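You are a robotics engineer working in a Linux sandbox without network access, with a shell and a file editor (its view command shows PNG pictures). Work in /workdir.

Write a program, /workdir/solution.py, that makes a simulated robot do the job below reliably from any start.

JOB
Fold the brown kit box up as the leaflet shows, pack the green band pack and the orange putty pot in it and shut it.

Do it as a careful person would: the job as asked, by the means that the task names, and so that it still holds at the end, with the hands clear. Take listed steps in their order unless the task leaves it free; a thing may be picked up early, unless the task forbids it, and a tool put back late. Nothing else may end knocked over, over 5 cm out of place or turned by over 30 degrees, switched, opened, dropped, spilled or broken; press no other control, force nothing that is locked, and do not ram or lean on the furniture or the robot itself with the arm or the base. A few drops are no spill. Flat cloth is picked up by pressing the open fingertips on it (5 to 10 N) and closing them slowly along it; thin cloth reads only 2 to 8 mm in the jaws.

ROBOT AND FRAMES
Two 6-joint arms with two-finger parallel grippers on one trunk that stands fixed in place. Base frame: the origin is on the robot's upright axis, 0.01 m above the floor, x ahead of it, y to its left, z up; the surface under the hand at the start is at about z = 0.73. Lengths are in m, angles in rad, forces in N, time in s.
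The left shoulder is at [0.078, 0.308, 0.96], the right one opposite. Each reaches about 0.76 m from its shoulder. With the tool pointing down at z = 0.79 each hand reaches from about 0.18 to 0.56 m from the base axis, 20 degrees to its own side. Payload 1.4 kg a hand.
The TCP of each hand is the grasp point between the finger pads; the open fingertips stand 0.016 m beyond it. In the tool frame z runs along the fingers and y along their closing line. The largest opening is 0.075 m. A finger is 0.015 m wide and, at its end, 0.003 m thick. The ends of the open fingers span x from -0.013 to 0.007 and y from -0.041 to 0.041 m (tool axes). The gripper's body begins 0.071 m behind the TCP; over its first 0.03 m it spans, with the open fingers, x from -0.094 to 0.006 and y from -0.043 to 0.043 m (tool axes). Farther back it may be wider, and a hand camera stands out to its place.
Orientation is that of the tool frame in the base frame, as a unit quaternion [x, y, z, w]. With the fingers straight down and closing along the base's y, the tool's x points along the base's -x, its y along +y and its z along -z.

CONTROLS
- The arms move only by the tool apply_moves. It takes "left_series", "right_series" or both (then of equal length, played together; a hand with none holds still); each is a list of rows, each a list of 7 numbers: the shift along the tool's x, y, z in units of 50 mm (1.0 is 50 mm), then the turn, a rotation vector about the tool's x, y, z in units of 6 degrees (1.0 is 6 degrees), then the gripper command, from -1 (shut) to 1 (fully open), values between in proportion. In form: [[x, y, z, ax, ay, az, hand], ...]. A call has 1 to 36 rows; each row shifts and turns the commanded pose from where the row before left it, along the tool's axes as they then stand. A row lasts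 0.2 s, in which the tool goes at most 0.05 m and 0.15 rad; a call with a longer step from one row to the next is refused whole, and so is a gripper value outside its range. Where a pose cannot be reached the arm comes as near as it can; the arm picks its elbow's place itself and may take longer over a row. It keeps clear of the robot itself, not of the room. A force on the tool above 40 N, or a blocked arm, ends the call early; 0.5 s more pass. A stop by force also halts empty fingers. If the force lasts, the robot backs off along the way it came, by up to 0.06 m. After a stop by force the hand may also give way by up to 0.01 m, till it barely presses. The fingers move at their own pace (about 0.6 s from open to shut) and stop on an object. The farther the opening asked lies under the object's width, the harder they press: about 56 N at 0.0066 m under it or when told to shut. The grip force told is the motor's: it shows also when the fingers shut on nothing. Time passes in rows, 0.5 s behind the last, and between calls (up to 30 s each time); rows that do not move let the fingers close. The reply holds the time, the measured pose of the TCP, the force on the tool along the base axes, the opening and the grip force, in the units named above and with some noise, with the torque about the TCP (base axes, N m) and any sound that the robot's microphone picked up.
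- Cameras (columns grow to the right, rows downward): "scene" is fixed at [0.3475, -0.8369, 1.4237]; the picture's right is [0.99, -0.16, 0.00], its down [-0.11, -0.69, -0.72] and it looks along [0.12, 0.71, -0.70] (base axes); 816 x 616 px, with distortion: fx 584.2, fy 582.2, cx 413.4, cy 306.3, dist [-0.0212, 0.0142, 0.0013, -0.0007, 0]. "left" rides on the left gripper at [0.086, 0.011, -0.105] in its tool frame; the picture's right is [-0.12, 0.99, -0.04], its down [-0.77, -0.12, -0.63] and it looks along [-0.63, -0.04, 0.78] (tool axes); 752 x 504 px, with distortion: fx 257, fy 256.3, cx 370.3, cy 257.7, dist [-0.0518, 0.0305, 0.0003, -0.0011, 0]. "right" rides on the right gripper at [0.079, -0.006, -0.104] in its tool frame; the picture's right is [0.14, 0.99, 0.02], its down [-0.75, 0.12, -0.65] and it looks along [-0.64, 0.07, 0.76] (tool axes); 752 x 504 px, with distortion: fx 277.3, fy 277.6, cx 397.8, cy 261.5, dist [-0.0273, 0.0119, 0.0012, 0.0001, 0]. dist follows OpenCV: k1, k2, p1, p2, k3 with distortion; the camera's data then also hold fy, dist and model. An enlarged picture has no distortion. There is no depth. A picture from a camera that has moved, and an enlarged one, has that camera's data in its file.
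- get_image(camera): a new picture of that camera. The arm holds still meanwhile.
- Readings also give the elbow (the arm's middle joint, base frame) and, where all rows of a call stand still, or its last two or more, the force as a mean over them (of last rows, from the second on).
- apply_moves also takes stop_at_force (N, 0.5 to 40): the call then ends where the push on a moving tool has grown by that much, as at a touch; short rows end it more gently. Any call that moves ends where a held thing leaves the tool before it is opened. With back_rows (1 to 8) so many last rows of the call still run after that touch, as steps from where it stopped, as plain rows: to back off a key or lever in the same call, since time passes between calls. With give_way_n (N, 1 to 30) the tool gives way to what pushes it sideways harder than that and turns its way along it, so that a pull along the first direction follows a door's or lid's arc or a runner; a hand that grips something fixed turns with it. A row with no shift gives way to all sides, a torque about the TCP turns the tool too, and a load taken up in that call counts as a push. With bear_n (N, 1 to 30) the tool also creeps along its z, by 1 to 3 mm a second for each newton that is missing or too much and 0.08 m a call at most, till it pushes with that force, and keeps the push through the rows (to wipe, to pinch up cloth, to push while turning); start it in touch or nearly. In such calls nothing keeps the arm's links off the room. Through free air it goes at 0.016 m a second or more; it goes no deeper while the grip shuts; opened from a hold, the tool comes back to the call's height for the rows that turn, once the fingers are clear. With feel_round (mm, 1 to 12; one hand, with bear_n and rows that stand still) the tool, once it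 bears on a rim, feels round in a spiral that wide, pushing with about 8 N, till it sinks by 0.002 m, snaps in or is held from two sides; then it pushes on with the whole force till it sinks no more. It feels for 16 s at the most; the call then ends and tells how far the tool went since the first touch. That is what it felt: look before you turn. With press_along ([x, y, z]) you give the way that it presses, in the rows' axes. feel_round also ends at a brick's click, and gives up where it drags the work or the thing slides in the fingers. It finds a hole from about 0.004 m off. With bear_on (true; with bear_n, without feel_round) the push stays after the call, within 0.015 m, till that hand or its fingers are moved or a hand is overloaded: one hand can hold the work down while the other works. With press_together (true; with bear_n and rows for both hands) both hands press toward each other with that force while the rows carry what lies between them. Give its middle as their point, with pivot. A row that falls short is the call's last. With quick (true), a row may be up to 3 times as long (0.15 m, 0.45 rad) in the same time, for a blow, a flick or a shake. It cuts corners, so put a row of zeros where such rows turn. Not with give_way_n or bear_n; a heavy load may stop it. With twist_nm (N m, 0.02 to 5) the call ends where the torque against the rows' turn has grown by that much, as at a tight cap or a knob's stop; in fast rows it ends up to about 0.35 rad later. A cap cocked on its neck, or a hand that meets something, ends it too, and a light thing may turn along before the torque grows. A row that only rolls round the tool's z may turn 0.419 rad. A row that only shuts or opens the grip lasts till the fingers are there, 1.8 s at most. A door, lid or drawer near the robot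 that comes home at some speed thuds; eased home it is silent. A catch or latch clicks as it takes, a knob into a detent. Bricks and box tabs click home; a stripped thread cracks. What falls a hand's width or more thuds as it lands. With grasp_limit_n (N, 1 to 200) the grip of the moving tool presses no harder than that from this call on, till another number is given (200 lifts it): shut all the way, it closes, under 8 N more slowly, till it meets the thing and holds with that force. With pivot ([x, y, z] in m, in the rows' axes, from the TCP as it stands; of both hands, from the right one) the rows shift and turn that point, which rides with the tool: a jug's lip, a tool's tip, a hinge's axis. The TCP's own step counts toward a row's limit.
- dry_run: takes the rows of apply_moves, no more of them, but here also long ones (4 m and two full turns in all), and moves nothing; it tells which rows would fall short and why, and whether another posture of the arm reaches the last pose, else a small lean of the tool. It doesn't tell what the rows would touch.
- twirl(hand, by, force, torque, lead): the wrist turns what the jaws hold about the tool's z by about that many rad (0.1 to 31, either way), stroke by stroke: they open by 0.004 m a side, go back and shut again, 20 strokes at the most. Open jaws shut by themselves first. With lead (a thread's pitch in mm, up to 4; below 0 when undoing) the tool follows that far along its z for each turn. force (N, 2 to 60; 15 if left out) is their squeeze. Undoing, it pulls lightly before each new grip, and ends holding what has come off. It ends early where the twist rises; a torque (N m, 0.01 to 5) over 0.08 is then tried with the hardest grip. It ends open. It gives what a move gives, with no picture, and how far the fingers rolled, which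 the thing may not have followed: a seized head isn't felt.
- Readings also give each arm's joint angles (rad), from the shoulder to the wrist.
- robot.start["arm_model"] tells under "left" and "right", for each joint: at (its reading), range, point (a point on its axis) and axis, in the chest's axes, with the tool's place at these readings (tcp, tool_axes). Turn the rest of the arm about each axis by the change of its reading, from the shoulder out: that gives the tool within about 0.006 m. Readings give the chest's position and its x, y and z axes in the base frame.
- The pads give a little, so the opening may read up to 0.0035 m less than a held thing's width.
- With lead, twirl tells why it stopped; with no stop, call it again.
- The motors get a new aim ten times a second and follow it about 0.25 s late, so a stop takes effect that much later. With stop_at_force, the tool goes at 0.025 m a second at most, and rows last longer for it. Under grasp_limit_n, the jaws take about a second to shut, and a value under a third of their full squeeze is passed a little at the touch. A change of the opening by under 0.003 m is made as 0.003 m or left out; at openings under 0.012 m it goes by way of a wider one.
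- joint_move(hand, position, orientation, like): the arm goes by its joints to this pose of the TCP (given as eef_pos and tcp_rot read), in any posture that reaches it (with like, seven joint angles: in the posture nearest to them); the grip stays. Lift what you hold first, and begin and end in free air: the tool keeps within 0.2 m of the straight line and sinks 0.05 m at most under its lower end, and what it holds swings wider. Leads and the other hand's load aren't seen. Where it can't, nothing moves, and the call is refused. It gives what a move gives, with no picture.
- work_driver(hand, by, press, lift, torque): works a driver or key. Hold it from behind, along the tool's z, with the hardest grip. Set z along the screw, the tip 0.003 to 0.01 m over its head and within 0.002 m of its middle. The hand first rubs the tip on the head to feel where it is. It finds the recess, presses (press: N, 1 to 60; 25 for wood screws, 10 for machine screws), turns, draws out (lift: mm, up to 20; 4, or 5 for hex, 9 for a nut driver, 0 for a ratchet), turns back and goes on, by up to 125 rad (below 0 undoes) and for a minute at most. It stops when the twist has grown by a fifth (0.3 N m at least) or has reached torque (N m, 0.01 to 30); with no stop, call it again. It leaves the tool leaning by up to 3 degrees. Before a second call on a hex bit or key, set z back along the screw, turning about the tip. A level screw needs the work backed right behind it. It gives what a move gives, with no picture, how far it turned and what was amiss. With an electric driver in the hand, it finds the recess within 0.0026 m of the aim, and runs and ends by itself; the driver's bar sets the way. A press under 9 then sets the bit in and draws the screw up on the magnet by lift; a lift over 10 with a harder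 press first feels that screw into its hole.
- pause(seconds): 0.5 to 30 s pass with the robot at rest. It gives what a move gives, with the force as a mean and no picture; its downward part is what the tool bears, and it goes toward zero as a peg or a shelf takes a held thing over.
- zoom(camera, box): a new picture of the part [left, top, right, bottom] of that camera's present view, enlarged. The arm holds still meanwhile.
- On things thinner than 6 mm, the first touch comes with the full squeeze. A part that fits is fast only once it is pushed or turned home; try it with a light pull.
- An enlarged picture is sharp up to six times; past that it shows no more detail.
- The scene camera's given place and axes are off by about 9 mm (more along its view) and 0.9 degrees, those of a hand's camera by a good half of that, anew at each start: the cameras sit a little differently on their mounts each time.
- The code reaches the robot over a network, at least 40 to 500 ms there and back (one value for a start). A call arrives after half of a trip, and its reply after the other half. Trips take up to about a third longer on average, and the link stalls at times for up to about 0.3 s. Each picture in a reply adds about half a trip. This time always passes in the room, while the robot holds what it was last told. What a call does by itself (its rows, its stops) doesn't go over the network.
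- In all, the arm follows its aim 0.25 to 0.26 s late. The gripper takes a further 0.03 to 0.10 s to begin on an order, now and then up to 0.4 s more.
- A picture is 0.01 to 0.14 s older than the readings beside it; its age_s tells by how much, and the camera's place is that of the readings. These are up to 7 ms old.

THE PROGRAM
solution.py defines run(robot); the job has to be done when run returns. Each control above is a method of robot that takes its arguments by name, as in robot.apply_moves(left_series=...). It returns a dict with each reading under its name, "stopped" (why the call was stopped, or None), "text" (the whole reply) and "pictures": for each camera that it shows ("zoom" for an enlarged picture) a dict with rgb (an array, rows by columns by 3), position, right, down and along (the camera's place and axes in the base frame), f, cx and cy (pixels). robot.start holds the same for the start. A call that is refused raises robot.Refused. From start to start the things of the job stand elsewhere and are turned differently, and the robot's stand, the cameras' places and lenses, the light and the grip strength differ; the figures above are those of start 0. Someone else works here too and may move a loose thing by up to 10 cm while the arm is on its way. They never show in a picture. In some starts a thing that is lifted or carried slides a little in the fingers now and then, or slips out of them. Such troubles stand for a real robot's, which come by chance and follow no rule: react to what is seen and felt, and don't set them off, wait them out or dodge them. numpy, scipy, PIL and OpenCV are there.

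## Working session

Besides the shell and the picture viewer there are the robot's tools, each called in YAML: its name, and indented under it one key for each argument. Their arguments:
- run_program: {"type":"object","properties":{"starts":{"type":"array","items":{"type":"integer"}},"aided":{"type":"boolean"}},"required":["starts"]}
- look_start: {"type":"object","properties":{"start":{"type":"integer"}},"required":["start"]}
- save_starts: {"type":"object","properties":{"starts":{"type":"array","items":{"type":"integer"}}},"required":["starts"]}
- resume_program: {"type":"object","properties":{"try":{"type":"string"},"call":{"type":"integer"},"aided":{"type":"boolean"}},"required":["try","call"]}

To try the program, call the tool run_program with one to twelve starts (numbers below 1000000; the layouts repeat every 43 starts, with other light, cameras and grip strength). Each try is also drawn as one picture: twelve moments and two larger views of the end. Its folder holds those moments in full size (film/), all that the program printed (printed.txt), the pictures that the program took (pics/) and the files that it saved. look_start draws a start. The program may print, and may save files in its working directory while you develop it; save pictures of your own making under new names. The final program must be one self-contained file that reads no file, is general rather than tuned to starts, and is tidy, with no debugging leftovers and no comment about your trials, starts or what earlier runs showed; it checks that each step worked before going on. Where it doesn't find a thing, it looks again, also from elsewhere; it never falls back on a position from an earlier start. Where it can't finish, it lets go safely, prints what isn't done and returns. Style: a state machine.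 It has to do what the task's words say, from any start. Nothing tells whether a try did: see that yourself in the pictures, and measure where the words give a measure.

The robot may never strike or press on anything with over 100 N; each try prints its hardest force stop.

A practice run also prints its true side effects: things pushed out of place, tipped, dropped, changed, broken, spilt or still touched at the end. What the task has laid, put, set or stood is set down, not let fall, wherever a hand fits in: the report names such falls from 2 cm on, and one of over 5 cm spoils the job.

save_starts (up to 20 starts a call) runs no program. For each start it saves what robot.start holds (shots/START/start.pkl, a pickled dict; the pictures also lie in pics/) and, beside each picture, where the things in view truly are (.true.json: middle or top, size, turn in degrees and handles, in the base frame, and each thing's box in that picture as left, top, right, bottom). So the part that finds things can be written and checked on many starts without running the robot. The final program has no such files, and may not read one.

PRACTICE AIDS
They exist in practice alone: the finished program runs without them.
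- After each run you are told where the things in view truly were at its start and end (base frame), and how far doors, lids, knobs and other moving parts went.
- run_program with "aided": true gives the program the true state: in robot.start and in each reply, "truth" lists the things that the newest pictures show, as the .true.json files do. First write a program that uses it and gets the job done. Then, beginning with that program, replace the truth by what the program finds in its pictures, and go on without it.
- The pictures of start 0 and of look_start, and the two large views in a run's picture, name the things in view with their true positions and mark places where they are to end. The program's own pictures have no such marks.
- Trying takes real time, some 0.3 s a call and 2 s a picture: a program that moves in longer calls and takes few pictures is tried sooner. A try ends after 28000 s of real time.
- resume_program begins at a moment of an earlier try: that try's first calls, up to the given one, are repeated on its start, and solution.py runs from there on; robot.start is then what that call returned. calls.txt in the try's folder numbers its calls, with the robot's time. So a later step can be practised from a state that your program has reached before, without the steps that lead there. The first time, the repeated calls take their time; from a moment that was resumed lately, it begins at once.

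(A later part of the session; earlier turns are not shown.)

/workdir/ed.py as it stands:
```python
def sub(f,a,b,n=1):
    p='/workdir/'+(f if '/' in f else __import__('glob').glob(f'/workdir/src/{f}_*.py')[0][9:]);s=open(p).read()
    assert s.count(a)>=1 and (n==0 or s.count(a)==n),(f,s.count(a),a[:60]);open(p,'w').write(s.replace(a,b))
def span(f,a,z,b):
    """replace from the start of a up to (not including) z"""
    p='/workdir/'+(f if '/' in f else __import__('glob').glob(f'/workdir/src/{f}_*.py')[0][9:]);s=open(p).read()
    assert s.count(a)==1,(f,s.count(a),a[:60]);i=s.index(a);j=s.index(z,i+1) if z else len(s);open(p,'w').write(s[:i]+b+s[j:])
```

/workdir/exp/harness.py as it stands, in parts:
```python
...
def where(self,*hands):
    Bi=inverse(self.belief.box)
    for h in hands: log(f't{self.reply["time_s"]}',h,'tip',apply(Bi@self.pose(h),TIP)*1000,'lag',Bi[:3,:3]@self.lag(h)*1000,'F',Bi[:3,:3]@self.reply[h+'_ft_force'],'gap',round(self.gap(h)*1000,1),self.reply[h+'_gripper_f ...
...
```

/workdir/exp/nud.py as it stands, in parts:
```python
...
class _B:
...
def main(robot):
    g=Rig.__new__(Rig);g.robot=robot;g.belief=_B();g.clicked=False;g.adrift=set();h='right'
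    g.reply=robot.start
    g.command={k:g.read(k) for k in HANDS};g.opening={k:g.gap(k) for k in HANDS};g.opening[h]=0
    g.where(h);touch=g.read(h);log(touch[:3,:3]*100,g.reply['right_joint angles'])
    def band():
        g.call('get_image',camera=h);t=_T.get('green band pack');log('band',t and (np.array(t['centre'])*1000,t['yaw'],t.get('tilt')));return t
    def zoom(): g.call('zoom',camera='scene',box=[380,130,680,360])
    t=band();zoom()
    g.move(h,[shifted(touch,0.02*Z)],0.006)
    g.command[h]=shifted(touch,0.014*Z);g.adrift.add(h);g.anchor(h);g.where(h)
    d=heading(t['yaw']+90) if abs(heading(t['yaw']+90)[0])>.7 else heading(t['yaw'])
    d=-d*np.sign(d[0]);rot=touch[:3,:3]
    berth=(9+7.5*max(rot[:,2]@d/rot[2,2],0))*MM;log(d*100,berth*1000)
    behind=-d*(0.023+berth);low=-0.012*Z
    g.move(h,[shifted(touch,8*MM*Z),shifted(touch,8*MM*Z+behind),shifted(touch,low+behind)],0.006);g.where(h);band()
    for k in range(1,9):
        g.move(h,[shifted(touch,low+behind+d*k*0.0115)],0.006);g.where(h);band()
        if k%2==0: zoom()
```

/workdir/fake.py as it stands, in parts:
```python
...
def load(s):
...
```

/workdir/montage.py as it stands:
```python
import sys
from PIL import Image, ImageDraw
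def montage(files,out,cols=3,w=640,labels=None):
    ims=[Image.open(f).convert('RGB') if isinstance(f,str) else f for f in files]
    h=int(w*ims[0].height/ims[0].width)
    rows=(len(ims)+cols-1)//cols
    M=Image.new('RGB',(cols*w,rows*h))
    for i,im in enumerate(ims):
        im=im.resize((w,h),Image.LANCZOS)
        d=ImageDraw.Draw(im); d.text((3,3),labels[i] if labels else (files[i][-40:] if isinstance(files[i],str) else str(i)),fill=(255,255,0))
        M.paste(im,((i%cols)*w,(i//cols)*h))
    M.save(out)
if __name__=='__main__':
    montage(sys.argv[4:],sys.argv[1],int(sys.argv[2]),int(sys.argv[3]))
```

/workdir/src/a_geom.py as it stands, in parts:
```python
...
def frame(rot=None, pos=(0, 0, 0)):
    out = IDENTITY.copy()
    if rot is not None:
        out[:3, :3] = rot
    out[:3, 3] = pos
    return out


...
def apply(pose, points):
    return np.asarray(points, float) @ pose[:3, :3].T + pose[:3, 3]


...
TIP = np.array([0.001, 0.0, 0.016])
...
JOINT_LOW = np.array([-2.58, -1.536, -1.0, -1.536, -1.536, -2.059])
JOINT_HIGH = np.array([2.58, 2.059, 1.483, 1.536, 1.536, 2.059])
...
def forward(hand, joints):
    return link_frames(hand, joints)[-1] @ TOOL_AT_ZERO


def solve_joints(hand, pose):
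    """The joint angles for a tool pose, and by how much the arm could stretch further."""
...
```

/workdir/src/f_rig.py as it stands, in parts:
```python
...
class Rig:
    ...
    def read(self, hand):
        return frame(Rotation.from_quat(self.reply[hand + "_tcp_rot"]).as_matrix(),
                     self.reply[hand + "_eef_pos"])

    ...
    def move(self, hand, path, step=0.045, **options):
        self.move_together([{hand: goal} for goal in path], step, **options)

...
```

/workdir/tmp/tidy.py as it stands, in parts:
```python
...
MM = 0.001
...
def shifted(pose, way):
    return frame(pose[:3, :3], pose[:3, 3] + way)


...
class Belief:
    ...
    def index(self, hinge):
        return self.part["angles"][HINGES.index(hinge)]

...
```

```bash
cd /workdir && cp old/tidy100.py tmp/keep.py && cat runs/101_start42/log.txt && rm -f tmp/m.png && python3 montage.py tmp/m.png 4 480 $(ls runs/101_start42/pics/*.png | sort -t/ -k4 -n | tail -16)
```

```text
#0 t1430.4 right tip [658.   10.  764.7] lag [0. 0. 0.] F [0.9 0.3 4.2] gap 0.0 37.7 tilt [-29.1 -32.8]
#0 [[ 14.5 -85.   50.7]
 [-79.4  20.6  57.2]
 [-59.  -48.5 -64.5]] [0.45, 1.204, 0.0, 0.998, 0.11, 1.271, -0.951]
#1 band (array([650.,   7., 759.]), 90.0, 0)
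#4 t1433.0 right tip [654.5   8.8 773.3] lag [-3.5 -1.2 -5.4] F [ 7.9  3.3 -2.4] gap 0.0 37.4 tilt [-28.4 -32.6]
#4 [-100.    0.    0.] 14.89943387825202
#5 t1437.4 right tip [698.    9.1 737.8] lag [46.6 19.1 60.1] F [-7.  -2.3 24. ] gap 0.0 37.6 tilt [-30.2 -33.2]
#6 band (array([655.,   7., 767.]), 89.0, 21)
#7 t1440.8 right tip [687.2  11.9 753.9] lag [2.9 1.9 1.2] F [ 9.5  4.  -3. ] gap 0.0 38.0 tilt [-29.6 -33.2]
#8 band (array([645.,   5., 759.]), 88.0, 0)
#9 t1441.9 right tip [677.   10.3 755.1] lag [4.1 0.3 2.4] F [ 9.2  3.2 -1.4] gap 0.0 37.7 tilt [-29.7 -33.1]
#10 band (array([637.,   4., 759.]), 88.0, 0)
#12 t1443.1 right tip [666.6   9.5 756.3] lag [ 5.2 -0.4  3.6] F [ 9.4  3.7 -0.6] gap 0.0 37.7 tilt [-30. -33.]
#13 band (array([629.,   3., 759.]), 87.0, 0)
#14 t1444.2 right tip [657.1   9.7 757.1] lag [ 7.2 -0.2  4.4] F [ 9.1  2.5 -0.9] gap 0.0 37.7 tilt [-30.4 -32.9]
#15 band (array([621.,   3., 759.]), 87.0, 0)
#17 t1445.4 right tip [646.4  10.3 757.8] lag [8.  0.3 5.1] F [ 8.5  2.7 -1.2] gap 0.0 37.3 tilt [-30.5 -32.9]
#18 band (array([611.,   3., 759.]), 87.0, 0)
#19 t1446.5 right tip [635.9  10.  758.7] lag [9.1 0.  6. ] F [ 7.6  1.3 -1.4] gap 0.0 37.1 tilt [-30.6 -32.9]
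#20 band (array([603.,   2., 759.]), 87.0, 0)
#22 t1447.7 right tip [624.9  10.4 758.9] lag [9.5 0.4 6.2] F [5.6 1.4 0.5] gap 0.0 37.5 tilt [-30.8 -32.8]
#23 band (array([593.,   2., 759.]), 88.0, 0)
#24 t1448.8 right tip [614.3  10.1 761.3] lag [10.5  0.1  8.6] F [6.3 1.8 0.1] gap 0.0 37.6 tilt [-31.  -32.9]
#25 band (array([585.,   2., 757.]), 89.0, 11)
```

View /workdir/tmp/m.png

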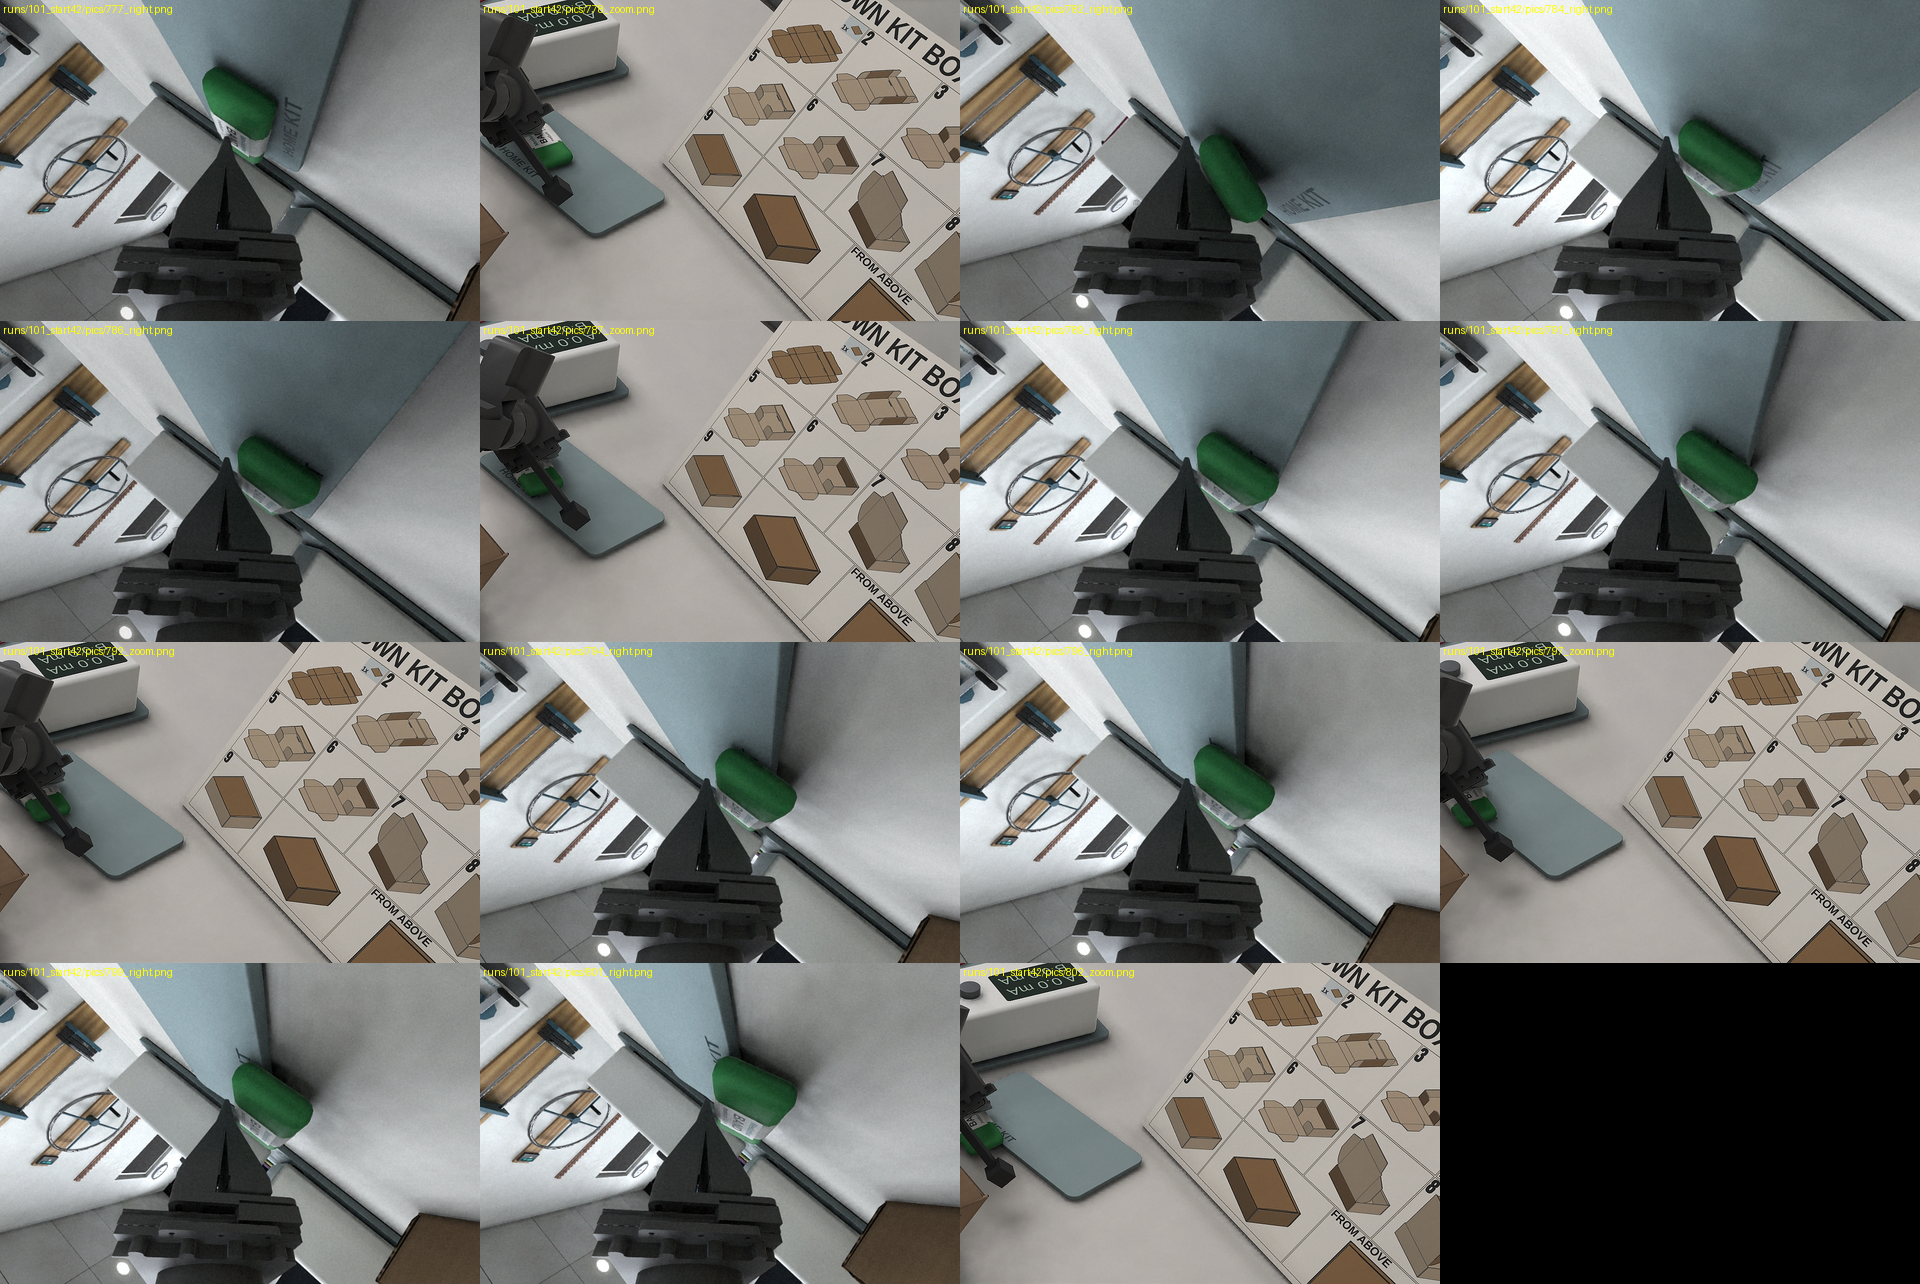

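```bash
cd /workdir && sed -n 95,224p src/a_geom.py; grep -n "within_reach" src/*.py; sed -n 60,220p src/e_room.py
```

```text
HANDS = ("left", "right")
DOWN = np.diag([-1.0, 1.0, -1.0])
TIP = np.array([0.001, 0.0, 0.016])
SHOULDER = {"left": np.array([0.06, 0.3, 0.96]), "right": np.array([0.06, -0.3, 0.96])}
JOINT_POINTS = np.array([[0, 0, 0], [0.02, 0, 0], [0.02, 0, 0.264], [0.265, 0, 0.324],
                         [0.339, 0, 0.324], [0.339, 0, 0.324]])
JOINT_AXES = np.array([Z, Y, Y, Y, Z, X])
JOINT_PIVOTS = [pivot(*joint) for joint in zip(JOINT_POINTS, JOINT_AXES)]
JOINT_LOW = np.array([-2.58, -1.536, -1.0, -1.536, -1.536, -2.059])
JOINT_HIGH = np.array([2.58, 2.059, 1.483, 1.536, 1.536, 2.059])
JOINT_USUAL = np.array([0, 0.5, 0.2, 0.7, 0, 0])
TOOL_AT_ZERO = frame(np.array([-Z, Y, X]).T, (0.5053, 0, 0.28))
WRIST = np.array([-0.044, 0, -0.1663])


def attitude(yaw, lean_to=0.0, lean=0.0):
    """Fingers down and turned by yaw, then the hand leant towards the heading lean_to."""
    return spin(heading(lean_to + 90), lean) @ spin(Z, yaw) @ DOWN


def tip_pose(point, rot, tip=TIP):
    return frame(rot, np.asarray(point, float) - rot @ tip)


def lowest_tip(rot, y=0.0):
    """The point across a fingertip's flat end that meets the table first."""
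    return np.array([0.0015 - 0.0055 * np.clip(rot[2, 0] * 20, -1, 1), y, TIP[2]])


def link_frames(hand, joints):
    out, pose = [], frame(None, SHOULDER[hand])
    for terms, angle in zip(JOINT_PIVOTS, joints):
        pose = pose @ turned(terms, angle)
        out.append(pose)
    return np.array(out)


def joint_lines(links):
    """A point on each joint's axis, and its direction."""
    points, axes = (np.einsum("nij,nj->ni", links[:, :3, :3], v) for v in (JOINT_POINTS, JOINT_AXES))
    return points + links[:, :3, 3], axes


def forward(hand, joints):
    return link_frames(hand, joints)[-1] @ TOOL_AT_ZERO


def solve_joints(hand, pose):
    """The joint angles for a tool pose, and by how much the arm could stretch further."""
    wrist = apply(pose, WRIST) - SHOULDER[hand]
    yaw = np.arctan2(wrist[1], wrist[0])
    rot = rodrigues(-yaw * Z) @ pose[:3, :3] @ TOOL_AT_ZERO[:3, :3].T
    pitch = np.arctan2(-rot[2, 0], rot[0, 0])
    swing = np.arcsin(np.clip(rot[1, 0], -1, 1))
    roll = np.arctan2(-rot[1, 2], rot[1, 1])
    out = np.hypot(*wrist[:2]) - 0.02 - 0.074 * np.cos(pitch)
    up = wrist[2] + 0.074 * np.sin(pitch)
    upper, fore, span = 0.264, np.hypot(0.245, 0.06), np.hypot(out, up)
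    cosine = (span ** 2 - upper ** 2 - fore ** 2) / (2 * upper * fore)
    bend = np.arccos(np.clip(cosine, -1, 1))
    shoulder = np.arctan2(out, up) - np.arctan2(fore * np.sin(bend), upper + fore * np.cos(bend))
    elbow = bend - np.arctan2(0.245, 0.06)
    joints = np.array([yaw, shoulder, elbow, pitch - shoulder - elbow, swing, roll])
    return joints, upper + fore - 0.004 - span


def within_reach(hand, pose):
    joints, stretch = solve_joints(hand, pose)
    allowed = np.clip(joints, JOINT_LOW + 0.02, JOINT_HIGH - 0.02)
    return pose if stretch > 0 and (allowed == joints).all() else forward(hand, allowed)


def block(xs, ys, zs):
    return np.array([(x, y, z) for x in xs for y in ys for z in zs], float)


@functools.lru_cache(200)
def hand_parts(gap):
    """Convex pieces of a hand in its tool frame: the fingers from their tips, body and camera."""
    levels = [(16, -4, 3), (-9, -27, 7.5), (-33, -50, 17), (-54, -92, 22), (-63, -92, 22)]
    parts = [np.vstack([block((back, 7), (0, sign * thick), (z,)) * MM + sign * gap / 2 * Y
                        for z, back, thick in pair])
             for pair in zip(levels, levels[1:]) for sign in (-1, 1)]
    parts.append(block((-94, 7), (-45, 45), (-63, -88)) * MM)
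    for first in (0, 45):
        parts.append(np.array([heading(a) * 30 + (-44, 0, z)
                               for a in range(first, 360, 90) for z in (-88, -195)]) * MM)
    parts.append(block((-20, 80), (-12, 12), (-112, -126)) * MM)
    parts.append(np.array([(x, y, z) for y in (-22, 22) for x, z in
                           ((70, -116), (91, -95), (112, -116), (91, -137))]) * MM)
    return np.array(parts)


LINK_PARTS = [(1, block((-15, 55), (-35, 35), (20, 300)) * MM),
              (2, block((-15, 90), (-45, 45), (230, 355)) * MM),
              (2, block((60, 295), (-30, 30), (295, 353)) * MM),
              (3, block((237, 345), (-35, 35), (296, 375)) * MM),
              (3, block((309, 369), (-30, 30), (355, 415)) * MM)]
LINK_MASSES = [(1, 1.5, (0.02, 0, 0.13)), (2, 1.0, (0.14, 0, 0.32)), (3, 0.47, (0.32, 0, 0.38)),
               (4, 0.4, (0.34, 0, 0.33)), (5, 0.6, (0.42, 0, 0.32))]


def arm_parts(hand, pose, gap, joints=None):
    links = link_frames(hand, solve_joints(hand, pose)[0] if joints is None else joints)
    return np.concatenate([apply(pose, hand_parts(gap)), [apply(links[i], p) for i, p in LINK_PARTS]])


def weight_torques(hand, joints):
    links = link_frames(hand, joints)
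    points, axes = joint_lines(links)
    torques = np.zeros(6)
    for index, mass, centre in LINK_MASSES:
        lever = apply(links[index], centre) - points
        moment = 9.8 * mass * (lever[:, 0] * axes[:, 1] - lever[:, 1] * axes[:, 0])
        torques[:index + 1] += moment[:index + 1]
    return torques


PLATFORM = ((-0.1, 0.185), (-0.46, 0.46), (0.845, 0.895))
JOINT_STIFFNESS = np.array([290.0, 290, 270, 9.2, 9.2, 9.2])


def pressing(hand, pose, force, point=TIP):
    """The command under which the soft arm, held at this pose, pushes with this force."""
    joints = solve_joints(hand, pose)[0]
    links = link_frames(hand, joints)
    points, axes = joint_lines(links)
    torques = cross(axes, apply(pose, point) - points) @ force
    return forward(hand, joints + torques / JOINT_STIFFNESS) @ inverse(links[-1] @ TOOL_AT_ZERO) @ pose
src/a_geom.py:162:def within_reach(hand, pose):
src/f_rig.py:64:                ends[hand] = within_reach(hand, self.belief.read_pose(hand, end)), wanted
                np.repeat(needs, (FINGER_PARTS, others), 0))

    def reach(self, pose):
        """The joints for a pose, and their margins to the limits, counted like distances."""
        joints, stretch = solve_joints(self.hand, pose)
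        both = np.array([joints, joints + self.offsets])
        margins = np.minimum(both - JOINT_LOW, JOINT_HIGH - both).min(0)
        return joints, np.append(margins * 0.1, stretch) - 5 * MM

    def rooms(self, pose, gap, angles=()):
        """The spare distances of the arm at this pose: to its limits, to the table and to each piece."""
        joints, margins = self.reach(pose)
        parts = np.concatenate([arm_parts(self.hand, pose, round(gap, 3), joints), apply(pose, self.load)])
        pieces, needs = self.folded(tuple(dict(angles).items()))
        self.last = distances(extents(parts, self.directions), pieces) - needs
        return np.r_[margins, parts[4:, :, 2].min() - self.box[2, 3] - 6 * MM, self.last.min(0)]

    def room(self, pose, gap):
        return self.rooms(pose, gap).min()

    def sweep(self, corners):
        """The poses along straight lines in joint space."""
        for a, b in zip(corners, corners[1:]):
            count = int(np.abs((b - a) * [3, 3, 2, 1.5, 1.5, 1]).max() / 0.13) + 1
            for share in np.arange(1, count + 1) / count:
                yield forward(self.hand, a + (b - a) * share)

    def route(self, start, goal, gap):
        """Poses that lead through free air from start to goal."""
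        def joints(pose):
            return solve_joints(self.hand, pose)[0]

        ends = joints(start), joints(goal)
        if self.room(goal, gap) < 3 * TIGHT:
            raise Trouble("the %s hand's way is barred" % self.hand)
        ends_room = [min(self.room(pose, gap), 10 * MM) - 3 * MM for pose in (start, goal)]

        def shortfall(pose):
            return min(10 * MM, *(room + 0.1 * np.linalg.norm(pose[:3, 3] - end[:3, 3])
                                  for room, end in zip(ends_room, (start, goal)))) - self.room(pose, gap)

        def detours():
            yield []
            for height in (0.03, 0.06, 0.1, 0.15):
                over = [joints(shifted(pose, height * Z)) for pose in (start, goal)]
                yield from (over[:1], over[1:], over)
            for way, height in itertools.product(ASIDE, (0.02, 0.06, 0.12)):
                out, back = ([joints(shifted(pose, way + up * Z)) for up in (0, height)] for pose in (start, goal))
                yield from (back[::-1], out, out + back[::-1])
            for spread in np.linspace(0.1, 0.6, 400):
                share = CHANCE.random()
                yield [end + (PARKED[self.hand] - end) * share * CHANCE.random(6) + CHANCE.normal(0, spread / 2, 6)
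                       for end in ends]

        for detour in detours():
            corners = [ends[0], *detour, ends[1]]
            if all(shortfall(pose) <= 0 for pose in self.sweep(corners)):
                return list(self.sweep(corners))[:-1] + [goal]
        raise Trouble("the %s arm finds no free way" % self.hand)


PARKED = {"left": np.array([0.7, -0.05, 0.2, 1.2, 0.0, 0.0]),
          "right": np.array([-0.7, -0.05, 0.2, 1.2, 0.0, 0.0])}


class Option:
    """One way to use a hand: a plan that is made from numbers between bounds, and the room that it has.

    The plan's stands are the space, pose, opening and folds at which it needs room, and any command
    that goes beyond the pose.
    """

    def __init__(self, family, shares):
        make, bounds, stands = self.family = family
        self.shares = np.clip(shares, 0, 1)
        self.plan = make(*(low + share * (high - low) for (low, high), share in zip(bounds, self.shares)))
        self.poses, rooms = list(self.plan.poses), [self.plan.spare]
        for space, pose, gap, angles, *commands in stands(self.plan):
            rooms.append(space.rooms(pose, gap, angles))
            for command in commands:
                strain = np.linalg.norm((command - pose)[:3, 3])
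                rooms.append(np.append(space.reach(command)[1] + 4 * MM, (MOST_STRAIN - strain) / 3))
            self.poses += [(p, round(gap, 3)) for p in (pose, *commands)]
        self.rooms = np.concatenate(rooms)

    def extents(self):
        parts = np.concatenate([arm_parts(self.plan.hand, *pose) for pose in self.poses])
        low, high = extents(parts, DIRECTIONS.T.astype(np.float32))
        padding = np.tile(PADDING.astype(np.float32), len(self.poses))[:, None]
        return low - padding, high + padding


class Team:
    """An option for one hand, or one for each hand."""

    def __init__(self, options, pair_cost=None):
        self.options, self.pair_cost = options, pair_cost
        self.plans = [option.plan for option in options]
        self.shares = np.concatenate([option.shares for option in options])
        rooms, costs = [option.rooms for option in options], [plan.cost for plan in self.plans]
        if len(options) == 2:
            apart = distances(*(option.extents for option in options)).min(1)
            rooms.append(apart.reshape(len(options[0].poses), -1).min(1))
            costs.append(pair_cost(*self.plans) if pair_cost else 0)
        rooms = np.concatenate(rooms)
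        self.room = rooms.min()
        self.misfit = np.r_[0.08 * np.maximum(1 - rooms / AMPLE, 0) ** 2, np.sqrt(np.add(costs, MM))]
        self.cost = self.misfit @ self.misfit

    def changed(self, change):
        changes = np.split(change, [len(self.options[0].shares)])
        return Team([Option(option.family, option.shares + part) if part.any() else option
                     for option, part in zip(self.options, changes)], self.pair_cost)

    def improved(self, steps):
        """The team after some damped Gauss-Newton steps."""
        if not steps or not len(self.shares):
            return self
        nudges = np.where(self.shares < 0.5, 0.01, -0.01)
        slopes = np.array([self.changed(nudge).misfit - self.misfit for nudge in np.diag(nudges)]).T / nudges
        slopes[:, (self.shares % 1 == 0) & (self.misfit @ slopes * nudges > 0)] = 0
        for damping in (1, 8, 60, 400):
            normal = slopes.T @ slopes + damping * self.cost * np.eye(len(nudges))
            better = self.changed(-np.linalg.solve(normal, self.misfit @ slopes))
            if better.cost < 0.99 * self.cost:
                return better.improved(steps - 1)
        return self


def cheapest(teams, count):
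    return sorted(teams, key=lambda team: team.cost)[:count]


def best_teams(firsts, seconds=(), pair_cost=None):
    """Searches families of options, for one hand or for two, for the most room at the least cost."""
    def draw(families, count, kept, steps):
        for family in families:
            drawn = CHANCE.normal(0.5, 0.3, (count if family[1] else 1, len(family[1])))
            for team in cheapest([Team([Option(family, shares)]) for shares in drawn], kept):
                if team.room > HOPELESS:
                    yield team.improved(steps)

    teams = [team for team in draw(firsts, 14, 2, 2) if team.room > HOPELESS / 3]
    if teams and seconds:
        teams = [Team(first.options + second.options, pair_cost) for second in draw(seconds, 120, 12, 1)
                 for first in teams if first.plans[0].hand != second.plans[0].hand]
    for kept, steps in ((10, 1), (4, 3), (2, 10)):
        teams = [team.improved(steps) for team in cheapest(teams, kept)]
    return teams


def roomiest(*search):
    """The room of the best team, and its plans."""
    teams = []
    for earlier in range(3):
        teams = cheapest(teams + best_teams(*search), 1)
        if teams and teams[0].room > ENOUGH - earlier * 2.5 * MM:
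            break
    log_team(teams)
    return (teams[0].room, teams[0].plans) if teams else (HOPELESS, None)
```

```bash
cd /workdir && python3 - <<'E'
import pickle
s=pickle.load(open('shots/0/start.pkl','rb'))
m=s['arm_model']['right']
for k,v in m.items(): print(k,v if k!='joints' else '')
for j in m.get('joints',[]): print(j)
E
grep -n "TIGHT\b.*=\|ENOUGH.*=\|AMPLE.*=" src/e_room.py | head -3
python3 - <<'E'
s=open('/workdir/exp/nud.py').read()
a=s.index("    g.move(h,[shifted(touch,8*MM*Z)")
s=s[:a]+'''    behind=behind+d*BACK
    g.move(h,[shifted(touch,w) for w in (8*MM*Z,8*MM*Z+behind,low+behind,low+behind+d*0.091,0.04*Z+behind+d*0.091)],0.006);g.where(h);band();zoom()
BACK=0.003
'''
open('/workdir/exp/nud2.py','w').write(s)
E
./mk exp/nud2.py
```

```text
at [0.29758, 0.26232, 0.0, 1.67464, 1.19939, 1.56382, 0.28798]
range [[-2.58309, 3.01942], [-1.53589, 2.05949], [0.0, 0.0], [0.03491, 3.05433], [-1.53589, 1.53589], [0.03491, 3.10669], [-2.05949, 2.05949]]
point [[0.06, -0.3, -0.0409], [0.0791, -0.2941, 0.0], [0.0791, -0.2941, 0.0], [0.1446, -0.274, 0.255], [0.3838, -0.2006, 0.2233], [0.422, -0.189, 0.1495], [0.3843, -0.2003, 0.114]]
axis [[0.0, 0.0, 1.0], [-0.2933, 0.956, 0.0], [0.0, 0.0, 0.0], [-0.2933, 0.956, 0.0], [-0.2933, 0.956, 0.0], [-0.956, -0.2933, -0.0053], [0.003, 0.0082, -1.0]]
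slides [False, False, False, False, False, False, False]
tcp [0.3407, -0.1996, -0.0171]
tool_axes [[-1.0, -0.0097, -0.0031], [-0.0097, 0.9999, 0.0082], [0.003, 0.0082, -1.0]]
9:AMPLE, ENOUGH, TIGHT, HOPELESS = 20 * MM, 3 * MM, -4.5 * MM, -60 * MM
```

resume_program:
  try: "100_start42"
  call: 717
  aided: true

```text
start 42: the program ran to its end; ended at 1441 s after 7 calls; force stops 0; side effects: none; picture: runs/102_start42/film.png
truly, at the start (base frame, m): brown kit box middle [0.45, -0.186, 0.742], turned -167.0 degrees; green band pack middle [0.65, 0.006, 0.759], turned 90.0 degrees; brown kit box inside top [0.451, -0.188, 0.743], turned -167.0 degrees; orange putty pot middle [0.673, -0.119, 0.762], turned -52.0 degrees; brown kit box right side middle [0.335, -0.213, 0.742], turned to 0.0 degrees (shut 90.0, open 0.0); brown kit box right back ear middle [0.359, -0.318, 0.742], turned to 0.0 degrees (shut 90.0, open 0.0); blue plug middle [0.345, 0.387, 0.757], turned 86.0 degrees; red plug middle [0.344, 0.356, 0.757], turned -91.0 degrees; brown kit box right front ear middle [0.311, -0.108, 0.742], turned to 0.0 degrees (shut 90.0, open 0.0); black plug middle [0.342, 0.325, 0.757], turned 87.0 degrees; yellow plug middle [0.341, 0.294, 0.757], turned 86.0 degrees; brown kit box back wall middle [0.475, -0.292, 0.742], turned to 0.0 degrees (shut 90.0, open 0.0); green plug middle [0.339, 0.263, 0.757], turned 87.0 degrees; brown kit box front wall middle [0.426, -0.081, 0.742], turned to 0.0 degrees (shut 90.0, open 0.0); brown kit box wall top middle [0.419, -0.052, 0.742], turned to -0.0 degrees (shut 90.0, open 0.0); brown kit box right lid wing middle [0.394, -0.42, 0.742], turned to -0.0 degrees (shut 90.0, open 0.0)
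truly, at the end (base frame, m): brown kit box middle [0.386, -0.067, 0.742], turned -175.0 degrees; green band pack middle [0.575, 0.001, 0.758], turned 92.0 degrees; orange putty pot middle [0.422, -0.065, 0.755], turned -53.0 degrees; kit goods board middle [0.647, -0.044, 0.745], turned -76.0 degrees; brown kit box left side middle [0.478, -0.06, 0.768], turned to 89.0 degrees (shut 90.0, open 0.0); brown kit box left front ear middle [0.442, 0.016, 0.769], turned to 89.6 degrees (shut 90.0, open 0.0); muscle stimulator middle [0.694, 0.159, 0.799], turned 177.0 degrees; brown kit box wall top middle [0.38, 0.011, 0.795], turned to 82.9 degrees (shut 90.0, open 0.0); brown kit box inner wall middle [0.38, 0.007, 0.769], turned to 96.2 degrees (shut 90.0, open 0.0); brown kit box front wall middle [0.379, 0.014, 0.768], turned to 89.5 degrees (shut 90.0, open 0.0); brown kit box left lid wing middle [0.483, -0.197, 0.858], turned to 91.0 degrees (shut 90.0, open 0.0); suction unit middle [0.434, 0.17, 0.799], turned 177.0 degrees; green lead middle [0.568, 0.252, 0.753]; electrotherapy board middle [0.568, 0.254, 0.745], turned 177.0 degrees; brown kit box back wall middle [0.394, -0.168, 0.76], turned to 42.2 degrees (shut 90.0, open 0.0); blue plug middle [0.345, 0.387, 0.757], turned 86.0 degrees
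truly, parts that move: brown kit box right side turns from 90 (shut) to 0 (open) degrees: 0 at the start, 0 to 0 on the way, 0 at the end; brown kit box right back ear turns from 90 (shut) to 0 (open) degrees: 0 at the start, 0 to 0 on the way, 0 at the end; brown kit box right front ear turns from 90 (shut) to 0 (open) degrees: 0 at the start, 0 to 0 on the way, 0 at the end; brown kit box back wall turns from 90 (shut) to 0 (open) degrees: 0 at the start, 0 to 42.2 on the way, 42.2 at the end; brown kit box front wall turns from 90 (shut) to 0 (open) degrees: 0 at the start, 0 to 89.5 on the way, 89.5 at the end; brown kit box wall top turns from 90 (shut) to 0 (open) degrees: -0 at the start, -0 to 82.9 on the way, 82.9 at the end; brown kit box right lid wing turns from 90 (shut) to 0 (open) degrees: -0 at the start, -0 to -0 on the way, -0 at the end; brown kit box left side turns from 90 (shut) to 0 (open) degrees: 89 at the start, 89 to 89 on the way, 89 at the end
```

```bash
cd /workdir && cp -r src old/src100 && cat > tmp/f34.py <<'E'
from ed import *
sub('a','''    joints, stretch = solve_joints(hand, pose)
    allowed = np.clip(joints, JOINT_LOW + 0.02, JOINT_HIGH - 0.02)
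    return pose if stretch > 0 and (allowed == joints).all() else forward(hand, allowed)
''','''    """This pose, or one near it that the joints allow; too far out, the hand falls short but does not sink."""
    joints = solve_joints(hand, pose)[0]
    low, high = JOINT_LOW + 0.02, JOINT_HIGH - 0.02
    allowed = np.clip(joints + max(low[2] - joints[2], 0) * DRAWING_IN, low, high)
    return pose if (allowed == joints).all() else forward(hand, allowed)
''')
sub('a','''TOOL_AT_ZERO = frame(''','''DRAWING_IN = np.array([0, -0.49, 1, -0.51, 0, 0])  # Takes the hand straight towards the shoulder.
TOOL_AT_ZERO = frame(''')
E
PYTHONPATH=. python3 tmp/f34.py && cat > tmp/wr.py <<'E'
for d in ('old/src100','src'):
    G={};exec(open(d+'/a_geom.py').read(),G);globals().update({k:v for k,v in G.items() if k!='d'})
    p=forward('right',np.array([0.45,1.38,-0.9,0.25,-0.3,-0.95]))
    for dx in (0,2,4,6,10,20):
        q=shifted(p,dx*MM*X);print(d,dx,((apply(G['within_reach']('right',q),TIP)-apply(q,TIP))*1000).round(1))
E
python3 tmp/wr.py; sed -i 's/^BACK=.*/BACK=-0.003/' exp/nud2.py && ./mk exp/nud2.py
```

```text
old/src100 0 [0. 0. 0.]
old/src100 2 [0. 0. 0.]
old/src100 4 [0. 0. 0.]
old/src100 6 [ -6.6  -3.1 -12.8]
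old/src100 10 [-29.2 -13.8 -53.7]
old/src100 20 [ -85.1  -39.6 -130.7]
src 0 [0. 0. 0.]
src 2 [0. 0. 0.]
src 4 [0. 0. 0.]
src 6 [-1.2 -0.6  0.1]
src 10 [-4.5 -2.1  0.2]
src 20 [-12.6  -5.9   0.5]
```

resume_program:
  try: "100_start42"
  call: 717
  aided: true

```text
start 42: the program ran to its end; ended at 1441 s after 7 calls; force stops 0; side effects: none; picture: runs/103_start42/film.png
truly, at the start (base frame, m): brown kit box middle [0.45, -0.186, 0.742], turned -167.0 degrees; green band pack middle [0.65, 0.006, 0.759], turned 90.0 degrees; brown kit box inside top [0.451, -0.188, 0.743], turned -167.0 degrees; orange putty pot middle [0.673, -0.119, 0.762], turned -52.0 degrees; brown kit box right side middle [0.335, -0.213, 0.742], turned to 0.0 degrees (shut 90.0, open 0.0); brown kit box right back ear middle [0.359, -0.318, 0.742], turned to 0.0 degrees (shut 90.0, open 0.0); blue plug middle [0.345, 0.387, 0.757], turned 86.0 degrees; red plug middle [0.344, 0.356, 0.757], turned -91.0 degrees; brown kit box right front ear middle [0.311, -0.108, 0.742], turned to 0.0 degrees (shut 90.0, open 0.0); black plug middle [0.342, 0.325, 0.757], turned 87.0 degrees; yellow plug middle [0.341, 0.294, 0.757], turned 86.0 degrees; brown kit box back wall middle [0.475, -0.292, 0.742], turned to 0.0 degrees (shut 90.0, open 0.0); green plug middle [0.339, 0.263, 0.757], turned 87.0 degrees; brown kit box front wall middle [0.426, -0.081, 0.742], turned to 0.0 degrees (shut 90.0, open 0.0); brown kit box wall top middle [0.419, -0.052, 0.742], turned to -0.0 degrees (shut 90.0, open 0.0); brown kit box right lid wing middle [0.394, -0.42, 0.742], turned to -0.0 degrees (shut 90.0, open 0.0)
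truly, at the end (base frame, m): brown kit box middle [0.386, -0.067, 0.742], turned -175.0 degrees; green band pack middle [0.587, 0.004, 0.759], turned 90.0 degrees; orange putty pot middle [0.422, -0.065, 0.755], turned -53.0 degrees; kit goods board middle [0.657, -0.043, 0.745], turned -77.0 degrees; brown kit box left side middle [0.478, -0.06, 0.768], turned to 89.0 degrees (shut 90.0, open 0.0); brown kit box left front ear middle [0.442, 0.016, 0.769], turned to 89.6 degrees (shut 90.0, open 0.0); muscle stimulator middle [0.694, 0.159, 0.799], turned 177.0 degrees; brown kit box wall top middle [0.38, 0.011, 0.795], turned to 82.9 degrees (shut 90.0, open 0.0); brown kit box inner wall middle [0.38, 0.007, 0.769], turned to 96.2 degrees (shut 90.0, open 0.0); brown kit box front wall middle [0.379, 0.014, 0.768], turned to 89.5 degrees (shut 90.0, open 0.0); brown kit box left lid wing middle [0.483, -0.197, 0.858], turned to 91.0 degrees (shut 90.0, open 0.0); suction unit middle [0.434, 0.17, 0.799], turned 177.0 degrees; green lead middle [0.568, 0.252, 0.753]; electrotherapy board middle [0.568, 0.254, 0.745], turned 177.0 degrees; brown kit box back wall middle [0.394, -0.168, 0.76], turned to 42.2 degrees (shut 90.0, open 0.0); blue plug middle [0.345, 0.387, 0.757], turned 86.0 degrees
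truly, parts that move: brown kit box right side turns from 90 (shut) to 0 (open) degrees: 0 at the start, 0 to 0 on the way, 0 at the end; brown kit box right back ear turns from 90 (shut) to 0 (open) degrees: 0 at the start, 0 to 0 on the way, 0 at the end; brown kit box right front ear turns from 90 (shut) to 0 (open) degrees: 0 at the start, 0 to 0 on the way, 0 at the end; brown kit box back wall turns from 90 (shut) to 0 (open) degrees: 0 at the start, 0 to 42.2 on the way, 42.2 at the end; brown kit box front wall turns from 90 (shut) to 0 (open) degrees: 0 at the start, 0 to 89.5 on the way, 89.5 at the end; brown kit box wall top turns from 90 (shut) to 0 (open) degrees: -0 at the start, -0 to 82.9 on the way, 82.9 at the end; brown kit box right lid wing turns from 90 (shut) to 0 (open) degrees: -0 at the start, -0 to -0 on the way, -0 at the end; brown kit box left side turns from 90 (shut) to 0 (open) degrees: 89 at the start, 89 to 89 on the way, 89 at the end
```

```bash
cd /workdir && cat old/src100/[a-z]_*.py exp/harness.py exp/nud2.py > solution.py && python3 -m py_compile solution.py && ls runs | sed 's/.*_start//' | sort -n | uniq | tr '\n' ' '
```

```text
0 1 2 3 4 5 6 7 8 9 10 11 12 13 14 15 16 17 18 19 20 21 22 23 24 25 26 27 28 29 30 31 32 33 34 35 36 37 38 39 40 41 42 43 44 45 46 47 48 49 50 51 52 53 54 55 56 57 59 60 62 63 64 65 66 67 68 69 70 86 87 88 90 91 93 94 95 96 97 98 99 100 102 106 111 114 115 131 132 133 134 137 138 139 144 146 147 148 149 150 152 153 154 
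```

resume_program:
  try: "100_start42"
  call: 717
  aided: true

```text
start 42: the program ran to its end; ended at 1439 s after 5 calls; force stops 1, the hardest at 46 N; side effects: kit band is still touched; picture: runs/104_start42/film.png
truly, at the start (base frame, m): brown kit box middle [0.45, -0.186, 0.742], turned -167.0 degrees; green band pack middle [0.65, 0.006, 0.759], turned 90.0 degrees; brown kit box inside top [0.451, -0.188, 0.743], turned -167.0 degrees; orange putty pot middle [0.673, -0.119, 0.762], turned -52.0 degrees; brown kit box right side middle [0.335, -0.213, 0.742], turned to 0.0 degrees (shut 90.0, open 0.0); brown kit box right back ear middle [0.359, -0.318, 0.742], turned to 0.0 degrees (shut 90.0, open 0.0); blue plug middle [0.345, 0.387, 0.757], turned 86.0 degrees; red plug middle [0.344, 0.356, 0.757], turned -91.0 degrees; brown kit box right front ear middle [0.311, -0.108, 0.742], turned to 0.0 degrees (shut 90.0, open 0.0); black plug middle [0.342, 0.325, 0.757], turned 87.0 degrees; yellow plug middle [0.341, 0.294, 0.757], turned 86.0 degrees; brown kit box back wall middle [0.475, -0.292, 0.742], turned to 0.0 degrees (shut 90.0, open 0.0); green plug middle [0.339, 0.263, 0.757], turned 87.0 degrees; brown kit box front wall middle [0.426, -0.081, 0.742], turned to 0.0 degrees (shut 90.0, open 0.0); brown kit box wall top middle [0.419, -0.052, 0.742], turned to -0.0 degrees (shut 90.0, open 0.0); brown kit box right lid wing middle [0.394, -0.42, 0.742], turned to -0.0 degrees (shut 90.0, open 0.0)
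truly, at the end (base frame, m): brown kit box middle [0.386, -0.067, 0.742], turned -175.0 degrees; green band pack middle [0.654, 0.007, 0.766], turned 89.0 degrees; orange putty pot middle [0.422, -0.065, 0.755], turned -53.0 degrees; kit goods board middle [0.666, -0.044, 0.745], turned -80.0 degrees; muscle stimulator middle [0.694, 0.159, 0.799], turned 177.0 degrees; brown kit box left side middle [0.478, -0.06, 0.768], turned to 89.0 degrees (shut 90.0, open 0.0); brown kit box left front ear middle [0.442, 0.016, 0.769], turned to 89.6 degrees (shut 90.0, open 0.0); green plug middle [0.796, 0.242, 0.757], turned -92.0 degrees; green lead middle [0.568, 0.252, 0.753]; electrotherapy board middle [0.568, 0.254, 0.745], turned 177.0 degrees; blue plug middle [0.345, 0.387, 0.757], turned 86.0 degrees; yellow plug middle [0.798, 0.273, 0.757], turned -92.0 degrees; red plug middle [0.344, 0.356, 0.757], turned -91.0 degrees; yellow lead middle [0.57, 0.284, 0.753]; black plug middle [0.342, 0.325, 0.757], turned 87.0 degrees; suction unit middle [0.434, 0.17, 0.799], turned 177.0 degrees
truly, parts that move: brown kit box right side turns from 90 (shut) to 0 (open) degrees: 0 at the start, 0 to 0 on the way, 0 at the end; brown kit box right back ear turns from 90 (shut) to 0 (open) degrees: 0 at the start, 0 to 0 on the way, 0 at the end; brown kit box right front ear turns from 90 (shut) to 0 (open) degrees: 0 at the start, 0 to 0 on the way, 0 at the end; brown kit box back wall turns from 90 (shut) to 0 (open) degrees: 0 at the start, 0 to 0 on the way, 0 at the end; brown kit box front wall turns from 90 (shut) to 0 (open) degrees: 0 at the start, 0 to 89.5 on the way, 89.5 at the end; brown kit box wall top turns from 90 (shut) to 0 (open) degrees: -0 at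 the start, -0 to 82.9 on the way, 82.9 at the end; brown kit box right lid wing turns from 90 (shut) to 0 (open) degrees: -0 at the start, -0 to -0 on the way, -0 at the end; brown kit box left side turns from 90 (shut) to 0 (open) degrees: 89 at the start, 89 to 89 on the way, 89 at the end
```

```bash
cd /workdir && python3 strip.py solution.py && python3 -m py_compile solution.py && diff old/tidy100.py solution.py; cp solution.py old/tidy105.py; wc -l solution.py; grep -n "open(\|pickle\|truth\|log(" solution.py | head
```

```text
unused local stands {'box'}
unused local stands {'box'}
unused local stands {'box'}
unused local stands {'box'}
3232 lines; 0 long
106a107
> DRAWING_IN = np.array([0, -0.49, 1, -0.51, 0, 0])  # Takes the hand straight towards the shoulder.
163,165c164,168
<     joints, stretch = solve_joints(hand, pose)
<     allowed = np.clip(joints, JOINT_LOW + 0.02, JOINT_HIGH - 0.02)
<     return pose if stretch > 0 and (allowed == joints).all() else forward(hand, allowed)
---
>     """This pose, or one near it that the joints allow; too far out, the hand falls short but does not sink."""
>     joints = solve_joints(hand, pose)[0]
>     low, high = JOINT_LOW + 0.02, JOINT_HIGH - 0.02
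>     allowed = np.clip(joints + max(low[2] - joints[2], 0) * DRAWING_IN, low, high)
>     return pose if (allowed == joints).all() else forward(hand, allowed)
3231 solution.py
486:        grey = np.log(self.smooth.mean(2) + 10)
671:    cooler = np.log(within[..., 0] / within[..., 2] * beyond[..., 2] / beyond[..., 0])
2281:        colour = np.log(sample(view.smooth, pixels))
2433:        colour = np.log(view.smooth)
```

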